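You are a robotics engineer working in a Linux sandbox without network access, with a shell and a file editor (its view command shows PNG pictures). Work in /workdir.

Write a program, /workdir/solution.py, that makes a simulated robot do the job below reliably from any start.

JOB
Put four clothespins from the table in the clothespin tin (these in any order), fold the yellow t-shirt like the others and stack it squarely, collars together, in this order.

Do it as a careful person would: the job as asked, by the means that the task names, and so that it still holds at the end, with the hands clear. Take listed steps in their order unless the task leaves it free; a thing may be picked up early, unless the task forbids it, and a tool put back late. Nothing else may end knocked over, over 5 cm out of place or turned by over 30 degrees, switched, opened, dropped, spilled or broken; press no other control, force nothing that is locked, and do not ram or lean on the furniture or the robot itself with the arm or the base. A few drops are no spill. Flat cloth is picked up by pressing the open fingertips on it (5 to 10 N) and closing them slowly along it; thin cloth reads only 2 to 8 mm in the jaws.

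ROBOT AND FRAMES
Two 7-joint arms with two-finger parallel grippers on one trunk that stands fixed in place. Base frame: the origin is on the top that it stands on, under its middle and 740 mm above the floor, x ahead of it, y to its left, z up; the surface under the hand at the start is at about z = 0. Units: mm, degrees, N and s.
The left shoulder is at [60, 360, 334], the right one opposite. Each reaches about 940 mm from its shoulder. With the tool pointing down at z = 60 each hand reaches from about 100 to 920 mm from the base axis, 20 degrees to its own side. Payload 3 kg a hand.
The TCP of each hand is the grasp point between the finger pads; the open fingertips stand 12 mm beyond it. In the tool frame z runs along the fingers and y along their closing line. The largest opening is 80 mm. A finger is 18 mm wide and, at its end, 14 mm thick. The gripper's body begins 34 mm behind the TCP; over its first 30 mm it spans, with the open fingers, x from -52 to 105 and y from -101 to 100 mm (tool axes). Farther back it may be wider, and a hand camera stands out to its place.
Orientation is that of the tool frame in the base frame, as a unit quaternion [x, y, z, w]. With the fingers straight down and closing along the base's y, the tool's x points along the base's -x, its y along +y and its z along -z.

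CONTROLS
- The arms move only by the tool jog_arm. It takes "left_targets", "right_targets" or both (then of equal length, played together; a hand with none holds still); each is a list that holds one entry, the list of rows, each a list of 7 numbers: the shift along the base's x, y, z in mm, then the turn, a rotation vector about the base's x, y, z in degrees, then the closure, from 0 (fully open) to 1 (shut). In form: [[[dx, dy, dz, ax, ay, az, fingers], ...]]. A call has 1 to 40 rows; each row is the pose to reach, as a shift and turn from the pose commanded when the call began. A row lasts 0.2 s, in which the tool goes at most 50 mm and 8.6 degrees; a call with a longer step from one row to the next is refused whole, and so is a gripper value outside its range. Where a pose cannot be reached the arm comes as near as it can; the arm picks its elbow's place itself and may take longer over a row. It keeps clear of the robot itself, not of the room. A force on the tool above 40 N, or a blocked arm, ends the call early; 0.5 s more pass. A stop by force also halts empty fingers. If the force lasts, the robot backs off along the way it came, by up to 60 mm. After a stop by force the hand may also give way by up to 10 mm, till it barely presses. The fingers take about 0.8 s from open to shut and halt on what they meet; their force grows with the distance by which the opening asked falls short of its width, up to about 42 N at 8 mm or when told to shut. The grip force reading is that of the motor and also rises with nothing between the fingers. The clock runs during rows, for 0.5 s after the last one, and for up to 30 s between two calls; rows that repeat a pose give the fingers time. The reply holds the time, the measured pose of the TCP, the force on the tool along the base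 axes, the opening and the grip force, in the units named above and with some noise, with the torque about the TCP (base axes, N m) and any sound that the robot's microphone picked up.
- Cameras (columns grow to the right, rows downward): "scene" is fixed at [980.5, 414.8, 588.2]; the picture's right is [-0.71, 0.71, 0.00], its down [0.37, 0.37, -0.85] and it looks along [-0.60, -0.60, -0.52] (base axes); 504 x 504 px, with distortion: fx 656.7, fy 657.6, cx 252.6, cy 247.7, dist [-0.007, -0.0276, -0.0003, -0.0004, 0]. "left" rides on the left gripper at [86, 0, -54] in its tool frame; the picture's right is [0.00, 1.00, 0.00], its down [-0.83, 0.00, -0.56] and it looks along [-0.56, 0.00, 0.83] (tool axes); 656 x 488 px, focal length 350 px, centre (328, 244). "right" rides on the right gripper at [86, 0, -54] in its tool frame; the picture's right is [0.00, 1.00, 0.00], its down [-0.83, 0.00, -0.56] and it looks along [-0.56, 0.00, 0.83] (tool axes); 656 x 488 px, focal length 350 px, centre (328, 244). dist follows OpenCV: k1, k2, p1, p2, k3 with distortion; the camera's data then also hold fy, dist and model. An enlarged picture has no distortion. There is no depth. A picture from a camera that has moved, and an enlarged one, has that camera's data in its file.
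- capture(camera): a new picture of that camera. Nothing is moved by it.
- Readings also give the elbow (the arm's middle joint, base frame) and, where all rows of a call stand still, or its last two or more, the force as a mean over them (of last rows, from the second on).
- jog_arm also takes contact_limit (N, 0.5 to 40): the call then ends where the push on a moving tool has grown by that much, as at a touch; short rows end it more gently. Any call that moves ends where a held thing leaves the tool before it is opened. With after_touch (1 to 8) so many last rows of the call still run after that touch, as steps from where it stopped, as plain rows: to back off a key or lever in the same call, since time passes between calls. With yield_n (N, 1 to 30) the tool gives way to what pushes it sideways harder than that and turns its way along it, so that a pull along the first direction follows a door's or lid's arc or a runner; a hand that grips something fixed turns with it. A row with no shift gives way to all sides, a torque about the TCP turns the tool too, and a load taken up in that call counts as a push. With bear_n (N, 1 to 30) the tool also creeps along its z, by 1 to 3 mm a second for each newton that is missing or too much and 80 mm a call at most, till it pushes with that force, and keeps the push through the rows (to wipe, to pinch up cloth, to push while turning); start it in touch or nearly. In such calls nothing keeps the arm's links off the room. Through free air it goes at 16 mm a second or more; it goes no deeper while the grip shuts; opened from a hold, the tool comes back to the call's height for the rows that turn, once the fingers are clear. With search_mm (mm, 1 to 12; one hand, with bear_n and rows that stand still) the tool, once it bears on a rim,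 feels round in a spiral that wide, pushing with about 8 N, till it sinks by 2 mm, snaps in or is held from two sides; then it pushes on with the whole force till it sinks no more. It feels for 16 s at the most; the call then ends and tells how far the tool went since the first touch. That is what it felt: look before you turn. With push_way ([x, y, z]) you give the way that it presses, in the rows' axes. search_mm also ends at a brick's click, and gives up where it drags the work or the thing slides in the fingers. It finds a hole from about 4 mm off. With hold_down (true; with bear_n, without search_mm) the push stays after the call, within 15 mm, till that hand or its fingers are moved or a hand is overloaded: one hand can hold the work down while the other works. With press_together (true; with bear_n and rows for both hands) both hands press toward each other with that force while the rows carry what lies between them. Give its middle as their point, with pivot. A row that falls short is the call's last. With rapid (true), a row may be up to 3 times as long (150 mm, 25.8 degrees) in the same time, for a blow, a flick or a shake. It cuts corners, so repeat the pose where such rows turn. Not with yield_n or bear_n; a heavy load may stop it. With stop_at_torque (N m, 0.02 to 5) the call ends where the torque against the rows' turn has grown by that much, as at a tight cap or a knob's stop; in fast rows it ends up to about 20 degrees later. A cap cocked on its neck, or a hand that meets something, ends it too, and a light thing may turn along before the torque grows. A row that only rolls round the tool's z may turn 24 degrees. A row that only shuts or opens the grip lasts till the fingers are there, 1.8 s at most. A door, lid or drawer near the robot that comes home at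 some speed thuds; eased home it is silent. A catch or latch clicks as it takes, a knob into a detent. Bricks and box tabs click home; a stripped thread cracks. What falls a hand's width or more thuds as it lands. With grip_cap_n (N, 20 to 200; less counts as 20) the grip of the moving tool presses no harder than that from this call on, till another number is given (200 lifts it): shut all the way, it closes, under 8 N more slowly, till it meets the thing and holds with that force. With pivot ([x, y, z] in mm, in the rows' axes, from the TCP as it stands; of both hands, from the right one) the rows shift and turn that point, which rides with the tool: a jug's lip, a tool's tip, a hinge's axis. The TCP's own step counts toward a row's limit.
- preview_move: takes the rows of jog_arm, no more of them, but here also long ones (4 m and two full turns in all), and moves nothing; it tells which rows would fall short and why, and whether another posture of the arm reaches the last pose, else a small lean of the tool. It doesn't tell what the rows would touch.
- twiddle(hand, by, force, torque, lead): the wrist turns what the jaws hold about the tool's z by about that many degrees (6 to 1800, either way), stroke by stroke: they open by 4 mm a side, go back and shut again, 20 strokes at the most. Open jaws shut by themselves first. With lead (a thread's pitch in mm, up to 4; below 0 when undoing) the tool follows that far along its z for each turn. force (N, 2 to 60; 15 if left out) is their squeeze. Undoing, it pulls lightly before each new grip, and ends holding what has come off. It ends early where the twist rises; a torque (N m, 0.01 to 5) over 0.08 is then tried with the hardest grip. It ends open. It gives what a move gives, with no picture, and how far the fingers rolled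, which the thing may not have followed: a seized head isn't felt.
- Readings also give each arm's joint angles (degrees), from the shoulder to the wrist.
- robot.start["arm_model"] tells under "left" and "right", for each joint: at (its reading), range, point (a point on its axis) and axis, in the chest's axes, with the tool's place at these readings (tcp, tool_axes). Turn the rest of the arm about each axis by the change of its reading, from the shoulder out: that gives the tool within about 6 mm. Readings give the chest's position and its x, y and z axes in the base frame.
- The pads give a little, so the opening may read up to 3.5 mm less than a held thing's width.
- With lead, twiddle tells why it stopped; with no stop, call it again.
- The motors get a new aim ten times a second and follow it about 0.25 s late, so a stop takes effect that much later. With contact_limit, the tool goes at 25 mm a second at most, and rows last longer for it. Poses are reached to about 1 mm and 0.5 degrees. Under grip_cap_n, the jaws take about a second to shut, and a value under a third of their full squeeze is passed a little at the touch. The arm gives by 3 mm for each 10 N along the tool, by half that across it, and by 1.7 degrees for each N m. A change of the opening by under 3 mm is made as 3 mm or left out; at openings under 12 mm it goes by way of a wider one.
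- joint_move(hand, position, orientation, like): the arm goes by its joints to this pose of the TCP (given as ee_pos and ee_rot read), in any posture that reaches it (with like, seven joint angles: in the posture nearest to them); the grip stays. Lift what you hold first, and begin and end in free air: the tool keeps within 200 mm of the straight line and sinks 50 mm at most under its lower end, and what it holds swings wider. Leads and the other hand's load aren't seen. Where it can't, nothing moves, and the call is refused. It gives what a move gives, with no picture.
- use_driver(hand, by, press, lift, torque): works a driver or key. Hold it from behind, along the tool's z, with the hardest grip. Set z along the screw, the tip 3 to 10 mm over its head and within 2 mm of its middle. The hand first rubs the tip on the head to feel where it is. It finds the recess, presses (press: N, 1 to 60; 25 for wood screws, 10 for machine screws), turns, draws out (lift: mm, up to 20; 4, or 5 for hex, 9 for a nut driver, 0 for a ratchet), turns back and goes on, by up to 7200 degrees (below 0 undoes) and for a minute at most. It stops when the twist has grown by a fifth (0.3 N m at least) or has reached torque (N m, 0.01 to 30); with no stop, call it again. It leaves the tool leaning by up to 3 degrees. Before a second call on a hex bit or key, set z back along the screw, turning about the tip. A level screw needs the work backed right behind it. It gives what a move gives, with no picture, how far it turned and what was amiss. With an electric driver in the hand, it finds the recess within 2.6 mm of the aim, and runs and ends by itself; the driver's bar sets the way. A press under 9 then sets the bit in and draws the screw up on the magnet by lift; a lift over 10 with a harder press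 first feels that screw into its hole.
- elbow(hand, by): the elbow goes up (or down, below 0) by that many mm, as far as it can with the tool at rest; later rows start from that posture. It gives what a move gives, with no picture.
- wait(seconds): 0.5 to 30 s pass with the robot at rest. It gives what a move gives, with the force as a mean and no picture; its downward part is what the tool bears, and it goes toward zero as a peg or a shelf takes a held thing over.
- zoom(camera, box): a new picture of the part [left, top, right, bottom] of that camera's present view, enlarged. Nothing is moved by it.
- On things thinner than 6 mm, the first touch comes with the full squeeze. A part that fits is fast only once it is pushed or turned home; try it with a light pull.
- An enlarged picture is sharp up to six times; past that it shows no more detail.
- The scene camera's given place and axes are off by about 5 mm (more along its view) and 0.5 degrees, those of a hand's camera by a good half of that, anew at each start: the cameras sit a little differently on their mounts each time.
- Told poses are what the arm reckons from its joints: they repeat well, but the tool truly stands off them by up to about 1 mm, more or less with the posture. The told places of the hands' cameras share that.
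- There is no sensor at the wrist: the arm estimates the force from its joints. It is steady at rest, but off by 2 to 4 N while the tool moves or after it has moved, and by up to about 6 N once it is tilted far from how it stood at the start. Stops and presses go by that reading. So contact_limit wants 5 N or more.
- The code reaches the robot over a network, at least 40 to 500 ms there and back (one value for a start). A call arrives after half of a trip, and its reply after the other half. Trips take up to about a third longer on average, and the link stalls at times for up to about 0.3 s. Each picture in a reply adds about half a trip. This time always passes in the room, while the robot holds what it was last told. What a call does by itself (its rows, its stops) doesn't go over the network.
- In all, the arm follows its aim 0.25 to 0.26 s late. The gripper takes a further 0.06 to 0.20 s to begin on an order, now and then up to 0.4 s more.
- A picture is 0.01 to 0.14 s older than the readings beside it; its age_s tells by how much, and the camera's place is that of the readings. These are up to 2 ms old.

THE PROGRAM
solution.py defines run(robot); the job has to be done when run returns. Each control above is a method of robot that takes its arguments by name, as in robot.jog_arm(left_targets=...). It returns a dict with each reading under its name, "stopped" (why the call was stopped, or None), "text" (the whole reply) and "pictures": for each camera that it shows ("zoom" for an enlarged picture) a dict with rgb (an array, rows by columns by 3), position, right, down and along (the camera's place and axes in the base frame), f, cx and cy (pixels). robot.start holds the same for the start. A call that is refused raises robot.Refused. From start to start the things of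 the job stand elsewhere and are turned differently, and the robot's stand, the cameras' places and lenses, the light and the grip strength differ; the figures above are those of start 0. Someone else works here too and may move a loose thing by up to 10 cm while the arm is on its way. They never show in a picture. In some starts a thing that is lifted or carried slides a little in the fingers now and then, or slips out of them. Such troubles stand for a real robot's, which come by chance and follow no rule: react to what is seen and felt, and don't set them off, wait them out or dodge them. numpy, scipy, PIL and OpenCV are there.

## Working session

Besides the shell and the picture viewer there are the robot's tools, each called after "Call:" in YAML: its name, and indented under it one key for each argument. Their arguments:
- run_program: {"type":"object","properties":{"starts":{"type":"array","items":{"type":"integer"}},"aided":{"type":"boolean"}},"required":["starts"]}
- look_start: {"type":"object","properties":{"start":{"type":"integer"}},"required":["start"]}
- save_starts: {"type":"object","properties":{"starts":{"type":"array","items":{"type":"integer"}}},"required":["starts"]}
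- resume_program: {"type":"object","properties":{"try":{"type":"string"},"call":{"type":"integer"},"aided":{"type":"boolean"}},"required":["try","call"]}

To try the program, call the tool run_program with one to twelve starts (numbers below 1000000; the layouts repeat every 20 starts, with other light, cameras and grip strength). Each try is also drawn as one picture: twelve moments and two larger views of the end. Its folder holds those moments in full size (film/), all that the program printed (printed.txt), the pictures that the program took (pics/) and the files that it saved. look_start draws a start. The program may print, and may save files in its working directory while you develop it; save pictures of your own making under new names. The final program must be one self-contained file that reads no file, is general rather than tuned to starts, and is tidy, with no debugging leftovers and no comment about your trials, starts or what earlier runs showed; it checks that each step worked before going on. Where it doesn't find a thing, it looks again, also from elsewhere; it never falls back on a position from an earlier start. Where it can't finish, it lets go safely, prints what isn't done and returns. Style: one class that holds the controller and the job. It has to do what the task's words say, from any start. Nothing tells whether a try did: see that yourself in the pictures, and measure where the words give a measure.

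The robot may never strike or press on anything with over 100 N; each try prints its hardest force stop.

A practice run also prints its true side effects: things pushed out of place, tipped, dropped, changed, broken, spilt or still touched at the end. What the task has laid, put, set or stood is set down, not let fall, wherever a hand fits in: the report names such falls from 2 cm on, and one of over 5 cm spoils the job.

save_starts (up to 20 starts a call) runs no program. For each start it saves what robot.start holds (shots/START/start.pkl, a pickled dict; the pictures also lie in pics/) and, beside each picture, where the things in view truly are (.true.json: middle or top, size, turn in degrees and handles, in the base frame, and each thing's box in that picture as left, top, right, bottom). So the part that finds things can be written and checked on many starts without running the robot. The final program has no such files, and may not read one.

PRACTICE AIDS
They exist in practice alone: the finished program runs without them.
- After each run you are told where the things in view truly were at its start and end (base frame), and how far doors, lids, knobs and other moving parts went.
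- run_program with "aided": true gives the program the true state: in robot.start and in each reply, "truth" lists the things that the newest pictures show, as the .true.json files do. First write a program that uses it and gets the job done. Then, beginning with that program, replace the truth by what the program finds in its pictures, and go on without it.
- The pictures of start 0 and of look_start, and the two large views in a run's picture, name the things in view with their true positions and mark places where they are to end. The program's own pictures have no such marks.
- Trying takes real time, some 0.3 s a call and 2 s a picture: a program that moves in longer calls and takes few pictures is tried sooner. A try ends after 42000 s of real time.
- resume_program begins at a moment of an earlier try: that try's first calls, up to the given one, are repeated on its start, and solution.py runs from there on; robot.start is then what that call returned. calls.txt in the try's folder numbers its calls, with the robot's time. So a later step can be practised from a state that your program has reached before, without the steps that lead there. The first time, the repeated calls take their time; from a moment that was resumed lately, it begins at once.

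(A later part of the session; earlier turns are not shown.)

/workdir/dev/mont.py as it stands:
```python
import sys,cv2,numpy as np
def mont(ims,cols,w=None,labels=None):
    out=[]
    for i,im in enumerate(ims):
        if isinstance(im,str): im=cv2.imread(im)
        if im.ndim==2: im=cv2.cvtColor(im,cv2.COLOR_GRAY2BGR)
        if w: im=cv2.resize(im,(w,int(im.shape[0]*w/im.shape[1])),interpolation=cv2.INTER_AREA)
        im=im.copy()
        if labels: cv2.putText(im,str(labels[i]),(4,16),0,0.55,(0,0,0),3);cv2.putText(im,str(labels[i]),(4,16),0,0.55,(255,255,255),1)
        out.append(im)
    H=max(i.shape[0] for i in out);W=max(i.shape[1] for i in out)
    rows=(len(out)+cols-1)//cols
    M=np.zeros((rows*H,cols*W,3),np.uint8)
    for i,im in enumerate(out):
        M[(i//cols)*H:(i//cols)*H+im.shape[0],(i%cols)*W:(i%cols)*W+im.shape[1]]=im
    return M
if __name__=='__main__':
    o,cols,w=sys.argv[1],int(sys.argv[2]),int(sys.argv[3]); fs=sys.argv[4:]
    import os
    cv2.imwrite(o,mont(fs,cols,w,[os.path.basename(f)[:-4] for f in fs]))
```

Call:
run_program:
  starts: [24,25,26,27,28,29,30,31,32,33,35,38]
  aided: true

```text
start 24: the program ran to its end; ended at 8 s after 4 calls; force stops 0; side effects: none; picture: runs/007_start24/film.png
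truly, at the start (base frame, mm): clothespin middle [620.0, -245.0, 8.0], turned 26.0 degrees; pin tin top [391.0, -227.0, 4.0], turned 85.0 degrees; clothespin middle [661.0, -169.0, 8.0], turned -2.0 degrees; clothespin middle [480.0, -146.0, 8.0], turned 99.0 degrees; clothespin middle [574.0, -99.0, 8.0], turned -24.0 degrees; yellow t-shirt middle [489.0, 167.0, 34.0], its own corners (two of the hem, then the upper outer ends) [[558.0, 167.0, 2.0], [501.0, 167.0, 1.0], [460.0, 261.0, 1.0], [548.0, 85.0, 5.0]], the middle of its top edge [398.0, 172.0, 2.0], 21% lying open; clothespin tin middle [391.0, -227.0, 25.0], turned 85.0 degrees
truly, at the end (base frame, mm): clothespin middle [620.0, -245.0, 8.0], turned 26.0 degrees; pin tin top [391.0, -227.0, 4.0], turned 85.0 degrees; clothespin middle [661.0, -169.0, 8.0], turned -2.0 degrees; clothespin middle [480.0, -146.0, 8.0], turned 99.0 degrees; clothespin middle [574.0, -99.0, 8.0], turned -24.0 degrees; yellow t-shirt middle [489.0, 167.0, 34.0], its own corners (two of the hem, then the upper outer ends) [[558.0, 167.0, 2.0], [501.0, 167.0, 1.0], [460.0, 261.0, 1.0], [548.0, 85.0, 5.0]], the middle of its top edge [398.0, 172.0, 2.0], 21% lying open; clothespin tin middle [391.0, -227.0, 25.0], turned 85.0 degrees
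#1 survey_pins jog_arm real12 t=3.0 8r  L[391. 390. 290.] w80.1 F[ 1. -0.  0.] j[ 13. -38. -18. 159. -13.  58. -54.] R[ 572. -151.  416.] w80.1 F[-4.  1.  1.] j[  9.  14.  12.  85.   6. 103.  21.]  
#2 survey_pins capture real1 own [[558, 167, 2], [501, 167, 1], [460, 261, 1], [548, 85, 5]] neck [398.0, 172.0, 2.0] open 0.21 {'centre': [489.0, 167.0, 34.0], 'corners': [[596.0, 147.0, 13.0], [499.0, 276.0, 9.0], [388.0, 191.0, 2.0], [564.0, 64.0, 6.0]], 'top_z': 120.0}
pins [(array([ 574., -102.]), np.float64(156.0)), (array([ 478., -148.]), np.float64(100.0)), (array([ 660., -170.]), np.float64(0.0)), (array([ 618., -248.]), np.float64(28.0)), (array([518.,  92.]), np.float64(4.0))] tin (array([ 392., -228.]), np.float64(85.0))
#3 overview jog_arm real21 t=7.4 9r  L[536.  70. 507.] w80.1 F[ 2.  1. -0.] j[ 23.  18.   5.  67.  11. 116.  31.] R[ 389. -389.  290.] w80.1 F[-2. -0.  2.] j[  1. -38.  -6. 160.  -5.  57. -61.]  
#4 overview capture real2 own [[558, 167, 2], [501, 167, 1], [460, 261, 1], [548, 85, 5]] neck [398.0, 172.0, 2.0] open 0.21 {'centre': [489.0, 167.0, 34.0], 'corners': [[596.0, 147.0, 13.0], [499.0, 276.0, 9.0], [388.0, 191.0, 2.0], [564.0, 64.0, 6.0]], 'top_z': 120.0}
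pile None
shirt [486. 169.] 30592 612

start 25: the program ran to its end; ended at 8 s after 4 calls; force stops 0; side effects: none; picture: runs/007_start25/film.png
truly, at the start (base frame, mm): clothespin middle [647.0, -223.0, 8.0], turned -14.0 degrees; clothespin middle [653.0, -122.0, 8.0], turned 9.0 degrees; clothespin middle [509.0, -146.0, 8.0], turned 88.0 degrees; clothespin middle [658.0, -166.0, 8.0], turned 3.0 degrees; yellow t-shirt middle [499.0, 170.0, 34.0], its own corners (two of the hem, then the upper outer ends) [[491.0, 132.0, 2.0], [478.0, 189.0, 2.0], [487.0, 269.0, 1.0], [555.0, 133.0, 1.0]], the middle of its top edge [498.0, 208.0, 54.0], 18% lying open; clothespin tin middle [377.0, -223.0, 25.0], turned 110.0 degrees
truly, at the end (base frame, mm): clothespin middle [647.0, -223.0, 8.0], turned -14.0 degrees; pin tin top [377.0, -223.0, 4.0], turned 110.0 degrees; clothespin middle [653.0, -122.0, 8.0], turned 9.0 degrees; clothespin middle [509.0, -146.0, 8.0], turned 88.0 degrees; clothespin middle [658.0, -166.0, 8.0], turned 3.0 degrees; yellow t-shirt middle [499.0, 170.0, 34.0], its own corners (two of the hem, then the upper outer ends) [[491.0, 132.0, 2.0], [478.0, 189.0, 2.0], [487.0, 269.0, 1.0], [555.0, 133.0, 1.0]], the middle of its top edge [498.0, 208.0, 54.0], 18% lying open; clothespin tin middle [377.0, -223.0, 25.0], turned 110.0 degrees
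#1 survey_pins jog_arm real13 t=3.0 8r  L[389. 390. 290.] w79.9 F[ 0. -2.  0.] j[ 15. -39. -20. 160. -14.  59. -53.] R[ 572. -150.  416.] w79.9 F[-3. -2. -2.] j[ 10.  14.  10.  85.   6. 103.  21.]  
#2 survey_pins capture real2 own [[491, 132, 2], [478, 189, 2], [487, 269, 1], [555, 133, 1]] neck [498.0, 208.0, 54.0] open 0.18 {'centre': [499.0, 170.0, 34.0], 'corners': [[593.0, 162.0, 61.0], [491.0, 272.0, 12.0], [395.0, 185.0, 2.0], [490.0, 69.0, 9.0]], 'top_z': 112.0}
pins [(array([ 662., -166.]), np.float64(4.0)), (array([ 656., -122.]), np.float64(8.0)), (array([ 512., -146.]), np.float64(88.0)), (array([ 652., -224.]), np.float64(164.0))] tin (array([ 380., -222.]), np.float64(110.0))
#3 overview jog_arm real20 t=7.4 9r  L[537.  70. 506.] w79.9 F[-2. -1.  0.] j[ 25.  18.   3.  67.  11. 116.  30.] R[ 389. -390.  290.] w79.9 F[ 0.  3. -1.] j[  2. -37.  -8. 160.  -6.  57. -61.]  
#4 overview capture real2 own [[491, 132, 2], [478, 189, 2], [487, 269, 1], [555, 133, 1]] neck [498.0, 208.0, 54.0] open 0.18 {'centre': [499.0, 170.0, 34.0], 'corners': [[593.0, 162.0, 61.0], [491.0, 272.0, 12.0], [395.0, 185.0, 2.0], [490.0, 69.0, 9.0]], 'top_z': 112.0}
pile None
shirt [494. 172.] 27908 0

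start 26: the program ran to its end; ended at 7 s after 4 calls; force stops 0; side effects: none; picture: runs/007_start26/film.png
truly, at the start (base frame, mm): clothespin middle [644.0, -181.0, 8.0], turned 5.0 degrees; pin tin top [385.0, -235.0, 4.0], turned 122.0 degrees; clothespin middle [505.0, -170.0, 8.0], turned 85.0 degrees; clothespin middle [559.0, -60.0, 8.0], turned -15.0 degrees; clothespin middle [663.0, -228.0, 8.0], turned -5.0 degrees; yellow t-shirt middle [501.0, 173.0, 34.0], its own corners (two of the hem, then the upper outer ends) [[432.0, 173.0, 2.0], [489.0, 173.0, 1.0], [530.0, 79.0, 1.0], [442.0, 255.0, 5.0]], the middle of its top edge [592.0, 168.0, 2.0], 21% lying open; clothespin tin middle [385.0, -235.0, 25.0], turned 122.0 degrees
truly, at the end (base frame, mm): clothespin middle [644.0, -181.0, 8.0], turned 5.0 degrees; pin tin top [385.0, -235.0, 4.0], turned 122.0 degrees; clothespin middle [505.0, -170.0, 8.0], turned 85.0 degrees; clothespin middle [559.0, -60.0, 8.0], turned -15.0 degrees; clothespin middle [663.0, -228.0, 8.0], turned -5.0 degrees; yellow t-shirt middle [501.0, 173.0, 34.0], its own corners (two of the hem, then the upper outer ends) [[432.0, 173.0, 2.0], [489.0, 173.0, 1.0], [530.0, 79.0, 1.0], [442.0, 255.0, 5.0]], the middle of its top edge [592.0, 168.0, 2.0], 21% lying open; clothespin tin middle [385.0, -235.0, 25.0], turned 122.0 degrees
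#1 survey_pins jog_arm real8 t=2.3 8r  L[390. 390. 290.] w80.0 F[-0.  2.  0.] j[ 13. -39. -18. 160. -13.  58. -55.] R[ 571. -150.  416.] w80.0 F[-0.  1.  1.] j[ 10.  15.  11.  85.   6. 103.  21.]  
#2 survey_pins capture real2 own [[432, 173, 2], [489, 173, 1], [530, 79, 1], [442, 255, 5]] neck [592.0, 168.0, 2.0] open 0.21 {'centre': [501.0, 173.0, 34.0], 'corners': [[602.0, 149.0, 2.0], [426.0, 276.0, 6.0], [394.0, 193.0, 13.0], [491.0, 64.0, 9.0]], 'top_z': 120.0}
pins [(array([558., -60.]), np.float64(164.0)), (array([ 502., -168.]), np.float64(84.0)), (array([ 642., -180.]), np.float64(4.0)), (array([ 662., -228.]), np.float64(176.0))] tin (array([ 386., -230.]), np.float64(122.0))
#3 overview jog_arm real14 t=7.0 9r  L[537.  70. 506.] w80.0 F[-2.  1.  0.] j[ 23.  18.   5.  67.  11. 116.  31.] R[ 390. -390.  290.] w80.0 F[ 1.  0. -2.] j[  2. -37.  -7. 160.  -5.  57. -61.]  
#4 overview capture real2 own [[432, 173, 2], [489, 173, 1], [530, 79, 1], [442, 255, 5]] neck [592.0, 168.0, 2.0] open 0.21 {'centre': [501.0, 173.0, 34.0], 'corners': [[602.0, 149.0, 2.0], [426.0, 276.0, 6.0], [394.0, 193.0, 13.0], [491.0, 64.0, 9.0]], 'top_z': 120.0}
pile None
shirt [501. 175.] 29440 1144

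start 27: the program ran to its end; ended at 9 s after 4 calls; force stops 0; side effects: none; picture: runs/007_start27/film.png
truly, at the start (base frame, mm): clothespin middle [574.0, -52.0, 8.0], turned -33.0 degrees; pin tin top [435.0, -190.0, 4.0], turned 80.0 degrees; clothespin middle [649.0, -157.0, 8.0], turned -2.0 degrees; clothespin middle [626.0, -212.0, 8.0], turned -3.0 degrees; clothespin middle [539.0, -201.0, 8.0], turned 100.0 degrees; yellow t-shirt middle [491.0, 170.0, 34.0], its own corners (two of the hem, then the upper outer ends) [[499.0, 208.0, 2.0], [512.0, 151.0, 2.0], [503.0, 71.0, 1.0], [435.0, 207.0, 1.0]], the middle of its top edge [492.0, 132.0, 54.0], 18% lying open; clothespin tin middle [435.0, -190.0, 25.0], turned 80.0 degrees
truly, at the end (base frame, mm): clothespin middle [574.0, -52.0, 8.0], turned -33.0 degrees; pin tin top [435.0, -190.0, 4.0], turned 80.0 degrees; clothespin middle [649.0, -157.0, 8.0], turned -2.0 degrees; clothespin middle [626.0, -212.0, 8.0], turned -3.0 degrees; clothespin middle [539.0, -201.0, 8.0], turned 100.0 degrees; yellow t-shirt middle [491.0, 170.0, 34.0], its own corners (two of the hem, then the upper outer ends) [[499.0, 208.0, 2.0], [512.0, 151.0, 2.0], [503.0, 71.0, 1.0], [435.0, 207.0, 1.0]], the middle of its top edge [492.0, 132.0, 54.0], 18% lying open; clothespin tin middle [435.0, -190.0, 25.0], turned 80.0 degrees
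#1 survey_pins jog_arm real20 t=3.3 8r  L[390. 389. 291.] w80.0 F[ 1. -0.  0.] j[ 11. -38. -16. 160. -12.  58. -56.] R[ 572. -150.  416.] w80.0 F[-1.  1.  2.] j[ 10.  15.  10.  85.   6. 103.  21.]  
#2 survey_pins capture real4 own [[499, 208, 2], [512, 151, 2], [503, 71, 1], [435, 207, 1]] neck [492.0, 132.0, 54.0] open 0.18 {'centre': [491.0, 170.0, 34.0], 'corners': [[595.0, 155.0, 2.0], [500.0, 271.0, 10.0], [397.0, 178.0, 61.0], [499.0, 68.0, 12.0]], 'top_z': 112.0}
pins [(array([576., -54.]), np.float64(148.0)), (array([ 540., -204.]), np.float64(100.0)), (array([ 652., -160.]), np.float64(0.0))] tin (array([ 436., -190.]), np.float64(80.0))
#3 overview jog_arm real22 t=7.9 9r  L[537.  70. 506.] w80.0 F[ 1. -0.  1.] j[ 21.  18.   7.  67.  10. 116.  31.] R[ 390. -390.  290.] w80.0 F[-0.  2.  1.] j[  2. -37.  -8. 160.  -6.  57. -61.]  
#4 overview capture real3 own [[499, 208, 2], [512, 151, 2], [503, 71, 1], [435, 207, 1]] neck [492.0, 132.0, 54.0] open 0.18 {'centre': [491.0, 170.0, 34.0], 'corners': [[595.0, 155.0, 2.0], [500.0, 271.0, 10.0], [397.0, 178.0, 61.0], [499.0, 68.0, 12.0]], 'top_z': 112.0}
pile None
shirt [495. 171.] 27920 0

start 28: the program ran to its end; ended at 9 s after 4 calls; force stops 0; side effects: none; picture: runs/007_start28/film.png
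truly, at the start (base frame, mm): clothespin middle [650.0, -222.0, 8.0], turned -4.0 degrees; pin tin top [446.0, -151.0, 4.0], turned 93.0 degrees; clothespin middle [520.0, -226.0, 8.0], turned 89.0 degrees; clothespin middle [575.0, -95.0, 8.0], turned -16.0 degrees; clothespin middle [621.0, -161.0, 8.0], turned 1.0 degrees; yellow t-shirt middle [491.0, 170.0, 34.0], its own corners (two of the hem, then the upper outer ends) [[499.0, 208.0, 2.0], [512.0, 151.0, 2.0], [503.0, 71.0, 1.0], [435.0, 207.0, 1.0]], the middle of its top edge [492.0, 132.0, 54.0], 18% lying open; clothespin tin middle [446.0, -151.0, 25.0], turned 93.0 degrees
truly, at the end (base frame, mm): clothespin middle [650.0, -222.0, 8.0], turned -4.0 degrees; pin tin top [446.0, -151.0, 4.0], turned 93.0 degrees; clothespin middle [520.0, -226.0, 8.0], turned 89.0 degrees; clothespin middle [575.0, -95.0, 8.0], turned -16.0 degrees; clothespin middle [621.0, -161.0, 8.0], turned 1.0 degrees; yellow t-shirt middle [491.0, 170.0, 34.0], its own corners (two of the hem, then the upper outer ends) [[499.0, 208.0, 2.0], [512.0, 151.0, 2.0], [503.0, 71.0, 1.0], [435.0, 207.0, 1.0]], the middle of its top edge [492.0, 132.0, 54.0], 18% lying open; clothespin tin middle [446.0, -151.0, 25.0], turned 93.0 degrees
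#1 survey_pins jog_arm real20 t=3.2 8r  L[390. 390. 290.] w80.0 F[-0. -2.  2.] j[  5. -38. -10. 160.  -7.  57. -60.] R[ 573. -151.  416.] w80.0 F[-0.  0. -1.] j[ 11.  15.   9.  85.   6. 103.  21.]  
#2 survey_pins capture real4 own [[499, 208, 2], [512, 151, 2], [503, 71, 1], [435, 207, 1]] neck [492.0, 132.0, 54.0] open 0.18 {'centre': [491.0, 170.0, 34.0], 'corners': [[595.0, 155.0, 2.0], [500.0, 271.0, 10.0], [397.0, 178.0, 61.0], [499.0, 68.0, 12.0]], 'top_z': 112.0}
pins [(array([574., -94.]), np.float64(164.0)), (array([ 620., -160.]), np.float64(0.0)), (array([ 520., -226.]), np.float64(88.0)), (array([ 650., -222.]), np.float64(176.0))] tin (array([ 446., -150.]), np.float64(93.0))
#3 overview jog_arm real18 t=7.7 9r  L[536.  69. 506.] w80.0 F[-1. -0.  2.] j[ 16.  18.  15.  67.   8. 116.  32.] R[ 389. -390.  290.] w80.0 F[ 0. -0. -2.] j[  3. -38.  -9. 160.  -6.  57. -61.]  
#4 overview capture real3 own [[499, 208, 2], [512, 151, 2], [503, 71, 1], [435, 207, 1]] neck [492.0, 132.0, 54.0] open 0.18 {'centre': [491.0, 170.0, 34.0], 'corners': [[595.0, 155.0, 2.0], [500.0, 271.0, 10.0], [397.0, 178.0, 61.0], [499.0, 68.0, 12.0]], 'top_z': 112.0}
pile None
shirt [489. 178.] 24860 0

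start 29: the program ran to its end; ended at 6 s after 4 calls; force stops 0; side effects: none; picture: runs/007_start29/film.png
truly, at the start (base frame, mm): clothespin middle [662.0, -247.0, 8.0], turned 8.0 degrees; pin tin top [389.0, -211.0, 4.0], turned 69.0 degrees; clothespin middle [574.0, -68.0, 8.0], turned -10.0 degrees; clothespin middle [534.0, -166.0, 8.0], turned 99.0 degrees; clothespin middle [649.0, -167.0, 8.0], turned 14.0 degrees; yellow t-shirt middle [499.0, 170.0, 34.0], its own corners (two of the hem, then the upper outer ends) [[491.0, 132.0, 2.0], [478.0, 189.0, 2.0], [487.0, 269.0, 1.0], [555.0, 133.0, 1.0]], the middle of its top edge [498.0, 208.0, 54.0], 18% lying open; clothespin tin middle [389.0, -211.0, 25.0], turned 69.0 degrees; folded blue t-shirt middle [499.0, 510.0, 31.0], turned 60.0 degrees; folded green t-shirt middle [490.0, 507.0, 10.0], turned 57.0 degrees
truly, at the end (base frame, mm): clothespin middle [662.0, -247.0, 8.0], turned 8.0 degrees; pin tin top [389.0, -211.0, 4.0], turned 69.0 degrees; clothespin middle [574.0, -68.0, 8.0], turned -10.0 degrees; clothespin middle [534.0, -166.0, 8.0], turned 99.0 degrees; clothespin middle [649.0, -167.0, 8.0], turned 14.0 degrees; yellow t-shirt middle [499.0, 170.0, 34.0], its own corners (two of the hem, then the upper outer ends) [[491.0, 132.0, 2.0], [478.0, 189.0, 2.0], [487.0, 269.0, 1.0], [555.0, 133.0, 1.0]], the middle of its top edge [498.0, 208.0, 54.0], 18% lying open; clothespin tin middle [389.0, -211.0, 25.0], turned 69.0 degrees
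#1 survey_pins jog_arm real9 t=2.4 8r  L[390. 390. 290.] w80.0 F[-1. -2. -1.] j[  1. -37.  -6. 160.  -4.  57. -62.] R[ 571. -149.  416.] w80.0 F[-1.  0.  1.] j[  8.  15.  13.  85.   5. 103.  22.]  
#2 survey_pins capture real1 own [[491, 132, 2], [478, 189, 2], [487, 269, 1], [555, 133, 1]] neck [498.0, 208.0, 54.0] open 0.18 {'centre': [499.0, 170.0, 34.0], 'corners': [[593.0, 162.0, 61.0], [491.0, 272.0, 12.0], [395.0, 185.0, 2.0], [490.0, 69.0, 9.0]], 'top_z': 112.0}
pins [(array([576., -66.]), np.float64(172.0)), (array([ 536., -164.]), np.float64(100.0)), (array([ 652., -166.]), np.float64(16.0)), (array([ 666., -246.]), np.float64(8.0))] tin (array([ 392., -208.]), np.float64(69.0))
#3 overview jog_arm real11 t=5.9 9r  L[537.  70. 507.] w80.0 F[-0. -1. -1.] j[ 12.  19.  19.  67.   7. 116.  34.] R[ 390. -391.  290.] w80.0 F[1. 1. 3.] j[  0. -37.  -6. 160.  -4.  57. -62.]  
#4 overview capture real2 own [[491, 132, 2], [478, 189, 2], [487, 269, 1], [555, 133, 1]] neck [498.0, 208.0, 54.0] open 0.18 {'centre': [499.0, 170.0, 34.0], 'corners': [[593.0, 162.0, 61.0], [491.0, 272.0, 12.0], [395.0, 185.0, 2.0], [490.0, 69.0, 9.0]], 'top_z': 112.0}
pile (array([500., 516.]), np.float64(151.0))
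shirt [497. 179.] 28680 0

start 30: the program ran to its end; ended at 7 s after 4 calls; force stops 0; side effects: none; picture: runs/007_start30/film.png
truly, at the start (base frame, mm): clothespin middle [638.0, -160.0, 8.0], turned -14.0 degrees; pin tin top [388.0, -138.0, 4.0], turned 64.0 degrees; clothespin middle [646.0, -63.0, 8.0], turned -12.0 degrees; clothespin middle [629.0, -228.0, 8.0], turned -13.0 degrees; clothespin middle [532.0, -125.0, 8.0], turned 77.0 degrees; yellow t-shirt middle [501.0, 173.0, 34.0], its own corners (two of the hem, then the upper outer ends) [[432.0, 173.0, 2.0], [489.0, 173.0, 1.0], [530.0, 79.0, 1.0], [442.0, 255.0, 5.0]], the middle of its top edge [592.0, 168.0, 2.0], 21% lying open; clothespin tin middle [388.0, -138.0, 25.0], turned 64.0 degrees; folded blue t-shirt middle [577.0, 472.0, 31.0], turned 101.0 degrees; folded green t-shirt middle [566.0, 460.0, 10.0], turned 99.0 degrees
truly, at the end (base frame, mm): clothespin middle [638.0, -160.0, 8.0], turned -14.0 degrees; pin tin top [388.0, -138.0, 4.0], turned 64.0 degrees; clothespin middle [646.0, -63.0, 8.0], turned -12.0 degrees; clothespin middle [629.0, -228.0, 8.0], turned -13.0 degrees; clothespin middle [532.0, -125.0, 8.0], turned 77.0 degrees; yellow t-shirt middle [501.0, 173.0, 34.0], its own corners (two of the hem, then the upper outer ends) [[432.0, 173.0, 2.0], [489.0, 173.0, 1.0], [530.0, 79.0, 1.0], [442.0, 255.0, 5.0]], the middle of its top edge [592.0, 168.0, 2.0], 21% lying open; clothespin tin middle [388.0, -138.0, 25.0], turned 64.0 degrees
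#1 survey_pins jog_arm real15 t=2.5 8r  L[390. 390. 290.] w80.0 F[ 0. -1. -1.] j[ 10. -38. -15. 160. -10.  58. -57.] R[ 572. -150.  416.] w80.0 F[-1. -2. -3.] j[ 12.  14.   8.  85.   6. 103.  21.]  
#2 survey_pins capture real3 own [[432, 173, 2], [489, 173, 1], [530, 79, 1], [442, 255, 5]] neck [592.0, 168.0, 2.0] open 0.21 {'centre': [501.0, 173.0, 34.0], 'corners': [[602.0, 149.0, 2.0], [426.0, 276.0, 6.0], [394.0, 193.0, 13.0], [491.0, 64.0, 9.0]], 'top_z': 120.0}
pins [(array([646., -64.]), np.float64(168.0)), (array([ 532., -126.]), np.float64(76.0)), (array([ 638., -162.]), np.float64(168.0)), (array([ 630., -232.]), np.float64(168.0))] tin (array([ 388., -140.]), np.float64(64.0))
#3 overview jog_arm real19 t=6.3 9r  L[536.  69. 506.] w80.0 F[ 2.  0. -0.] j[ 20.  18.   9.  67.   9. 116.  32.] R[ 390. -390.  289.] w80.0 F[ 1.  1. -0.] j[  4. -37.  -9. 160.  -6.  57. -60.]  
#4 overview capture real3 own [[432, 173, 2], [489, 173, 1], [530, 79, 1], [442, 255, 5]] neck [592.0, 168.0, 2.0] open 0.21 {'centre': [501.0, 173.0, 34.0], 'corners': [[602.0, 149.0, 2.0], [426.0, 276.0, 6.0], [394.0, 193.0, 13.0], [491.0, 64.0, 9.0]], 'top_z': 120.0}
pile (array([568., 478.]), np.float64(192.0))
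shirt [499. 181.] 29944 1132

start 31: the program ran to its end; ended at 7 s after 4 calls; force stops 0; side effects: none; picture: runs/007_start31/film.png
truly, at the start (base frame, mm): clothespin middle [624.0, -225.0, 8.0], turned -13.0 degrees; pin tin top [413.0, -118.0, 4.0], turned 93.0 degrees; clothespin middle [659.0, -161.0, 8.0], turned 0.0 degrees; clothespin middle [641.0, -76.0, 8.0], turned 15.0 degrees; clothespin middle [531.0, -114.0, 8.0], turned 57.0 degrees; yellow t-shirt middle [489.0, 167.0, 34.0], its own corners (two of the hem, then the upper outer ends) [[558.0, 167.0, 2.0], [501.0, 167.0, 1.0], [460.0, 260.0, 1.0], [548.0, 85.0, 5.0]], the middle of its top edge [398.0, 172.0, 2.0], 21% lying open; clothespin tin middle [413.0, -118.0, 25.0], turned 93.0 degrees; folded blue t-shirt middle [551.0, 457.0, 31.0], turned 75.0 degrees; folded green t-shirt middle [541.0, 457.0, 10.0], turned 72.0 degrees
truly, at the end (base frame, mm): clothespin middle [624.0, -225.0, 8.0], turned -13.0 degrees; pin tin top [413.0, -118.0, 4.0], turned 93.0 degrees; clothespin middle [659.0, -161.0, 8.0], turned 0.0 degrees; clothespin middle [641.0, -76.0, 8.0], turned 15.0 degrees; clothespin middle [531.0, -114.0, 8.0], turned 57.0 degrees; yellow t-shirt middle [489.0, 167.0, 34.0], its own corners (two of the hem, then the upper outer ends) [[558.0, 167.0, 2.0], [501.0, 167.0, 1.0], [460.0, 260.0, 1.0], [548.0, 85.0, 5.0]], the middle of its top edge [398.0, 172.0, 2.0], 21% lying open; clothespin tin middle [413.0, -118.0, 25.0], turned 93.0 degrees
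#1 survey_pins jog_arm real18 t=3.0 8r  L[390. 390. 290.] w79.9 F[-0. -1. -1.] j[  6. -37. -11. 160.  -8.  58. -59.] R[ 572. -151.  416.] w79.9 F[ 1. -0.  1.] j[ 10.  15.  10.  85.   6. 103.  21.]  
#2 survey_pins capture real3 own [[558, 167, 2], [501, 167, 1], [460, 260, 1], [548, 85, 5]] neck [398.0, 172.0, 2.0] open 0.21 {'centre': [489.0, 167.0, 34.0], 'corners': [[596.0, 147.0, 13.0], [499.0, 276.0, 9.0], [388.0, 191.0, 2.0], [564.0, 64.0, 6.0]], 'top_z': 120.0}
pins [(array([652., -78.]), np.float64(16.0)), (array([ 538., -116.]), np.float64(56.0)), (array([ 670., -166.]), np.float64(0.0)), (array([ 634., -232.]), np.float64(168.0))] tin (array([ 418., -120.]), np.float64(93.0))
#3 overview jog_arm real17 t=6.8 9r  L[537.  68. 507.] w79.9 F[ 1. -1.  1.] j[ 16.  18.  14.  67.   8. 116.  32.] R[ 389. -390.  290.] w79.9 F[-0.  1. -0.] j[  2. -38.  -8. 160.  -6.  57. -61.]  
#4 overview capture real2 own [[558, 167, 2], [501, 167, 1], [460, 260, 1], [548, 85, 5]] neck [398.0, 172.0, 2.0] open 0.21 {'centre': [489.0, 167.0, 34.0], 'corners': [[596.0, 147.0, 13.0], [499.0, 276.0, 9.0], [388.0, 191.0, 2.0], [564.0, 64.0, 6.0]], 'top_z': 120.0}
pile None
shirt [489. 170.] 30068 1324

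start 32: the program ran to its end; ended at 7 s after 4 calls; force stops 0; side effects: none; picture: runs/007_start32/film.png
truly, at the start (base frame, mm): clothespin middle [528.0, -227.0, 8.0], turned 96.0 degrees; pin tin top [445.0, -176.0, 4.0], turned 83.0 degrees; clothespin middle [624.0, -157.0, 8.0], turned -6.0 degrees; clothespin middle [658.0, -211.0, 8.0], turned 2.0 degrees; clothespin middle [610.0, -75.0, 8.0], turned 15.0 degrees; yellow t-shirt middle [501.0, 173.0, 34.0], its own corners (two of the hem, then the upper outer ends) [[432.0, 173.0, 2.0], [489.0, 173.0, 1.0], [530.0, 79.0, 1.0], [442.0, 255.0, 5.0]], the middle of its top edge [592.0, 168.0, 2.0], 21% lying open; clothespin tin middle [445.0, -176.0, 25.0], turned 83.0 degrees; folded blue t-shirt middle [548.0, 510.0, 31.0], turned 99.0 degrees; folded green t-shirt middle [537.0, 499.0, 10.0], turned 97.0 degrees
truly, at the end (base frame, mm): clothespin middle [528.0, -227.0, 8.0], turned 96.0 degrees; pin tin top [445.0, -176.0, 4.0], turned 83.0 degrees; clothespin middle [624.0, -157.0, 8.0], turned -6.0 degrees; clothespin middle [658.0, -211.0, 8.0], turned 2.0 degrees; clothespin middle [610.0, -75.0, 8.0], turned 15.0 degrees; yellow t-shirt middle [501.0, 173.0, 34.0], its own corners (two of the hem, then the upper outer ends) [[432.0, 173.0, 2.0], [489.0, 173.0, 1.0], [530.0, 79.0, 1.0], [442.0, 255.0, 5.0]], the middle of its top edge [592.0, 168.0, 2.0], 21% lying open; clothespin tin middle [445.0, -176.0, 25.0], turned 83.0 degrees
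#1 survey_pins jog_arm real15 t=2.5 8r  L[389. 389. 289.] w80.0 F[ 1. -1.  1.] j[  4. -38.  -9. 160.  -7.  57. -60.] R[ 571. -150.  415.] w80.0 F[-1. -2. -2.] j[  9.  14.  12.  85.   6. 103.  22.]  
#2 survey_pins capture real3 own [[432, 173, 2], [489, 173, 1], [530, 79, 1], [442, 255, 5]] neck [592.0, 168.0, 2.0] open 0.21 {'centre': [501.0, 173.0, 34.0], 'corners': [[602.0, 149.0, 2.0], [426.0, 276.0, 6.0], [394.0, 193.0, 13.0], [491.0, 64.0, 9.0]], 'top_z': 120.0}
pins [(array([610., -78.]), np.float64(16.0)), (array([ 626., -160.]), np.float64(176.0)), (array([ 528., -228.]), np.float64(96.0)), (array([ 660., -214.]), np.float64(4.0))] tin (array([ 446., -176.]), np.float64(83.0))
#3 overview jog_arm real17 t=6.3 9r  L[537.  70. 506.] w80.0 F[-2. -2.  1.] j[ 15.  18.  15.  68.   8. 115.  33.] R[ 390. -390.  290.] w80.0 F[ 1. -0.  0.] j[  1. -37.  -7. 160.  -4.  57. -62.]  
#4 overview capture real3 own [[432, 173, 2], [489, 173, 1], [530, 79, 1], [442, 255, 5]] neck [592.0, 168.0, 2.0] open 0.21 {'centre': [501.0, 173.0, 34.0], 'corners': [[602.0, 149.0, 2.0], [426.0, 276.0, 6.0], [394.0, 193.0, 13.0], [491.0, 64.0, 9.0]], 'top_z': 120.0}
pile None
shirt [504. 176.] 29840 1152

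start 33: the program ran to its end; ended at 8 s after 4 calls; force stops 0; side effects: none; picture: runs/007_start33/film.png
truly, at the start (base frame, mm): clothespin middle [531.0, -223.0, 8.0], turned 98.0 degrees; pin tin top [439.0, -245.0, 4.0], turned 94.0 degrees; clothespin middle [623.0, -217.0, 8.0], turned -4.0 degrees; clothespin middle [655.0, -178.0, 8.0], turned 2.0 degrees; clothespin middle [555.0, -65.0, 8.0], turned 1.0 degrees; yellow t-shirt middle [489.0, 167.0, 34.0], its own corners (two of the hem, then the upper outer ends) [[558.0, 167.0, 2.0], [501.0, 167.0, 1.0], [460.0, 260.0, 1.0], [548.0, 85.0, 5.0]], the middle of its top edge [398.0, 172.0, 2.0], 21% lying open; clothespin tin middle [439.0, -245.0, 25.0], turned 94.0 degrees
truly, at the end (base frame, mm): clothespin middle [531.0, -223.0, 8.0], turned 98.0 degrees; pin tin top [439.0, -245.0, 4.0], turned 94.0 degrees; clothespin middle [623.0, -217.0, 8.0], turned -4.0 degrees; clothespin middle [655.0, -178.0, 8.0], turned 2.0 degrees; clothespin middle [555.0, -65.0, 8.0], turned 1.0 degrees; yellow t-shirt middle [489.0, 167.0, 34.0], its own corners (two of the hem, then the upper outer ends) [[558.0, 167.0, 2.0], [501.0, 167.0, 1.0], [460.0, 260.0, 1.0], [548.0, 85.0, 5.0]], the middle of its top edge [398.0, 172.0, 2.0], 21% lying open; clothespin tin middle [439.0, -245.0, 25.0], turned 94.0 degrees
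#1 survey_pins jog_arm real20 t=3.3 9r  L[391. 390. 291.] w80.0 F[ 0. -1.  1.] j[  7. -38. -12. 160.  -9.  58. -58.] R[ 572. -150.  416.] w80.0 F[-1. -2. -0.] j[ -2.  16.  26.  85.   3. 103.  24.]  
#2 survey_pins capture real3 own [[558, 167, 2], [501, 167, 1], [460, 260, 1], [548, 85, 5]] neck [398.0, 172.0, 2.0] open 0.21 {'centre': [489.0, 167.0, 34.0], 'corners': [[596.0, 147.0, 13.0], [499.0, 276.0, 9.0], [388.0, 191.0, 2.0], [564.0, 64.0, 6.0]], 'top_z': 120.0}
pins [(array([554., -66.]), np.float64(0.0)), (array([ 530., -222.]), np.float64(100.0)), (array([ 654., -178.]), np.float64(0.0)), (array([ 620., -216.]), np.float64(176.0))] tin (array([ 440., -242.]), np.float64(95.0))
#3 overview jog_arm real18 t=7.2 9r  L[536.  69. 505.] w80.0 F[ 0. -0.  1.] j[ 18.  18.  12.  67.   9. 116.  32.] R[ 390. -390.  290.] w80.0 F[-0.  1.  1.] j[-10. -37.   4. 160.   3.  57. -68.]  
#4 overview capture real2 own [[558, 167, 2], [501, 167, 1], [460, 260, 1], [548, 85, 5]] neck [398.0, 172.0, 2.0] open 0.21 {'centre': [489.0, 167.0, 34.0], 'corners': [[596.0, 147.0, 13.0], [499.0, 276.0, 9.0], [388.0, 191.0, 2.0], [564.0, 64.0, 6.0]], 'top_z': 120.0}
pile None
shirt [490. 169.] 30688 1040

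start 35: the program ran to its end; ended at 8 s after 4 calls; force stops 0; side effects: none; picture: runs/007_start35/film.png
truly, at the start (base frame, mm): clothespin middle [632.0, -213.0, 8.0], turned 3.0 degrees; pin tin top [396.0, -218.0, 4.0], turned 57.0 degrees; clothespin middle [533.0, -179.0, 8.0], turned 93.0 degrees; clothespin middle [631.0, -152.0, 8.0], turned 3.0 degrees; clothespin middle [548.0, -82.0, 8.0], turned 2.0 degrees; yellow t-shirt middle [499.0, 170.0, 34.0], its own corners (two of the hem, then the upper outer ends) [[491.0, 132.0, 2.0], [478.0, 189.0, 2.0], [487.0, 269.0, 1.0], [555.0, 133.0, 1.0]], the middle of its top edge [498.0, 208.0, 54.0], 18% lying open; clothespin tin middle [396.0, -218.0, 25.0], turned 57.0 degrees
truly, at the end (base frame, mm): clothespin middle [632.0, -213.0, 8.0], turned 3.0 degrees; pin tin top [396.0, -218.0, 4.0], turned 57.0 degrees; clothespin middle [533.0, -179.0, 8.0], turned 93.0 degrees; clothespin middle [631.0, -152.0, 8.0], turned 3.0 degrees; clothespin middle [548.0, -82.0, 8.0], turned 2.0 degrees; yellow t-shirt middle [499.0, 170.0, 34.0], its own corners (two of the hem, then the upper outer ends) [[491.0, 132.0, 2.0], [478.0, 189.0, 2.0], [487.0, 269.0, 1.0], [555.0, 133.0, 1.0]], the middle of its top edge [498.0, 208.0, 54.0], 18% lying open; clothespin tin middle [396.0, -218.0, 25.0], turned 57.0 degrees
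#1 survey_pins jog_arm real11 t=3.2 8r  L[390. 389. 291.] w80.0 F[ 1. -1. -1.] j[ 10. -38. -16. 160. -11.  58. -56.] R[ 571. -150.  416.] w80.0 F[-2.  3. -0.] j[ 11.  14.  10.  85.   6. 103.  21.]  
#2 survey_pins capture real2 own [[491, 132, 2], [478, 189, 2], [487, 269, 1], [555, 133, 1]] neck [498.0, 208.0, 54.0] open 0.18 {'centre': [499.0, 170.0, 34.0], 'corners': [[593.0, 162.0, 61.0], [491.0, 272.0, 12.0], [395.0, 185.0, 2.0], [490.0, 69.0, 9.0]], 'top_z': 112.0}
pins [(array([546., -84.]), np.float64(4.0)), (array([ 532., -178.]), np.float64(92.0)), (array([ 632., -152.]), np.float64(4.0)), (array([ 632., -214.]), np.float64(4.0))] tin (array([ 398., -216.]), np.float64(57.0))
#3 overview jog_arm real11 t=7.5 9r  L[537.  69. 506.] w80.0 F[-2. -2. -1.] j[ 21.  18.   8.  67.  10. 116.  31.] R[ 390. -390.  289.] w80.0 F[ 0. -0. -0.] j[  3. -38.  -8. 160.  -6.  57. -61.]  
#4 overview capture real5 own [[491, 132, 2], [478, 189, 2], [487, 269, 1], [555, 133, 1]] neck [498.0, 208.0, 54.0] open 0.18 {'centre': [499.0, 170.0, 34.0], 'corners': [[593.0, 162.0, 61.0], [491.0, 272.0, 12.0], [395.0, 185.0, 2.0], [490.0, 69.0, 9.0]], 'top_z': 112.0}
pile None
shirt [499. 173.] 27780 0

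start 38: the program ran to its end; ended at 7 s after 4 calls; force stops 0; side effects: none; picture: runs/007_start38/film.png
truly, at the start (base frame, mm): clothespin middle [651.0, -229.0, 8.0], turned 1.0 degrees; pin tin top [390.0, -162.0, 4.0], turned 123.0 degrees; clothespin middle [561.0, -196.0, 8.0], turned 89.0 degrees; clothespin middle [662.0, -181.0, 8.0], turned -5.0 degrees; clothespin middle [632.0, -89.0, 8.0], turned 19.0 degrees; yellow t-shirt middle [491.0, 170.0, 34.0], its own corners (two of the hem, then the upper outer ends) [[499.0, 208.0, 2.0], [512.0, 151.0, 2.0], [503.0, 71.0, 1.0], [435.0, 207.0, 1.0]], the middle of its top edge [492.0, 132.0, 54.0], 18% lying open; clothespin tin middle [390.0, -162.0, 25.0], turned 123.0 degrees; folded blue t-shirt middle [509.0, 458.0, 31.0], turned 114.0 degrees; folded green t-shirt middle [501.0, 452.0, 10.0], turned 112.0 degrees
truly, at the end (base frame, mm): clothespin middle [651.0, -229.0, 8.0], turned 1.0 degrees; pin tin top [390.0, -162.0, 4.0], turned 123.0 degrees; clothespin middle [561.0, -196.0, 8.0], turned 89.0 degrees; clothespin middle [662.0, -181.0, 8.0], turned -5.0 degrees; clothespin middle [632.0, -89.0, 8.0], turned 19.0 degrees; yellow t-shirt middle [491.0, 170.0, 34.0], its own corners (two of the hem, then the upper outer ends) [[499.0, 208.0, 2.0], [512.0, 151.0, 2.0], [503.0, 71.0, 1.0], [435.0, 207.0, 1.0]], the middle of its top edge [492.0, 132.0, 54.0], 18% lying open; clothespin tin middle [390.0, -162.0, 25.0], turned 123.0 degrees
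#1 survey_pins jog_arm real7 t=2.2 8r  L[389. 390. 290.] w80.0 F[ 1. -1. -1.] j[  7. -38. -13. 160.  -9.  58. -58.] R[ 571. -150.  415.] w80.0 F[-1. -3. -2.] j[ 10.  14.  11.  86.   6. 103.  21.]  
#2 survey_pins capture real1 own [[499, 208, 2], [512, 151, 2], [503, 71, 1], [435, 207, 1]] neck [492.0, 132.0, 54.0] open 0.18 {'centre': [491.0, 170.0, 34.0], 'corners': [[595.0, 155.0, 2.0], [500.0, 271.0, 10.0], [397.0, 178.0, 61.0], [499.0, 68.0, 12.0]], 'top_z': 112.0}
pins [(array([ 664., -184.]), np.float64(176.0)), (array([636., -90.]), np.float64(20.0)), (array([ 562., -198.]), np.float64(88.0)), (array([ 654., -234.]), np.float64(0.0))] tin (array([ 388., -162.]), np.float64(123.0))
#3 overview jog_arm real12 t=6.5 9r  L[538.  72. 506.] w80.0 F[-0. -0.  1.] j[ 18.  18.  12.  67.   9. 116.  32.] R[ 390. -391.  290.] w80.0 F[ 1. -1. -1.] j[  2. -37.  -8. 160.  -6.  57. -61.]  
#4 overview capture real2 own [[499, 208, 2], [512, 151, 2], [503, 71, 1], [435, 207, 1]] neck [492.0, 132.0, 54.0] open 0.18 {'centre': [491.0, 170.0, 34.0], 'corners': [[595.0, 155.0, 2.0], [500.0, 271.0, 10.0], [397.0, 178.0, 61.0], [499.0, 68.0, 12.0]], 'top_z': 112.0}
pile None
shirt [492. 169.] 27500 0
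```

```bash
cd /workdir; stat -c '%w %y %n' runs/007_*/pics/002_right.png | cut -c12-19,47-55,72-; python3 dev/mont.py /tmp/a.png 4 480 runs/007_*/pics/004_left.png
```

```text
06:02:50 00:00:00 runs/007_start24/pics/002_right.png
06:02:50 00:00:00 runs/007_start25/pics/002_right.png
06:02:42 00:00:00 runs/007_start26/pics/002_right.png
06:01:46 00:00:00 runs/007_start27/pics/002_right.png
06:01:54 00:00:00 runs/007_start28/pics/002_right.png
06:02:41 00:00:00 runs/007_start29/pics/002_right.png
06:01:39 00:00:00 runs/007_start30/pics/002_right.png
06:01:51 00:00:00 runs/007_start31/pics/002_right.png
06:01:47 00:00:00 runs/007_start32/pics/002_right.png
06:01:51 00:00:00 runs/007_start33/pics/002_right.png
06:02:43 00:00:00 runs/007_start35/pics/002_right.png
06:02:38 00:00:00 runs/007_start38/pics/002_right.png[ WARN:0@0.022] global loadsave.cpp:275 findDecoder imread_('runs/007_*/pics/004_left.png'): can't open/read file: check file path/integrity
Traceback (most recent call last):
  File "/workdir/dev/mont.py", line 20, in <module>
    cv2.imwrite(o,mont(fs,cols,w,[os.path.basename(f)[:-4] for f in fs]))
                  ~~~~^^^^^^^^^^^^^^^^^^^^^^^^^^^^^^^^^^^^^^^^^^^^^^^^^^
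  File "/workdir/dev/mont.py", line 6, in mont
    if im.ndim==2: im=cv2.cvtColor(im,cv2.COLOR_GRAY2BGR)
       ^^^^^^^
AttributeError: 'NoneType' object has no attribute 'ndim'
```

View /tmp/a.png

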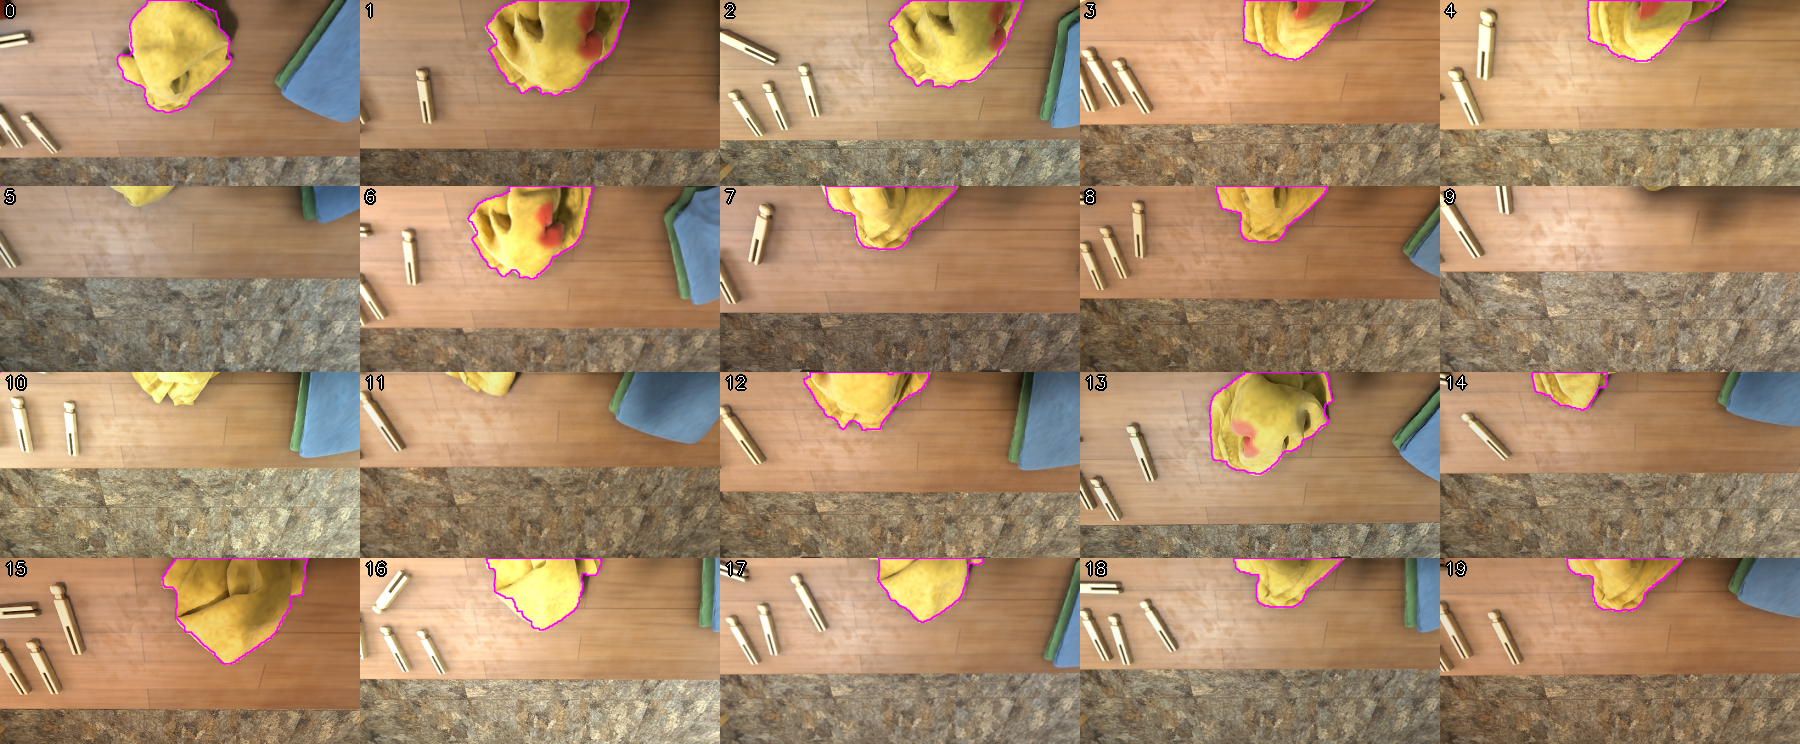

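```bash
cd /workdir; ls runs/007_start24/pics; rm /tmp/a.png; python3 dev/mont.py /tmp/a.png 4 480 runs/007_*/pics/00[3-9]_left.png
```

```text
000_left.json
000_left.png
000_right.json
000_right.png
000_scene.json
000_scene.png
002_right.json
002_right.png
005_left.json
005_left.png
```

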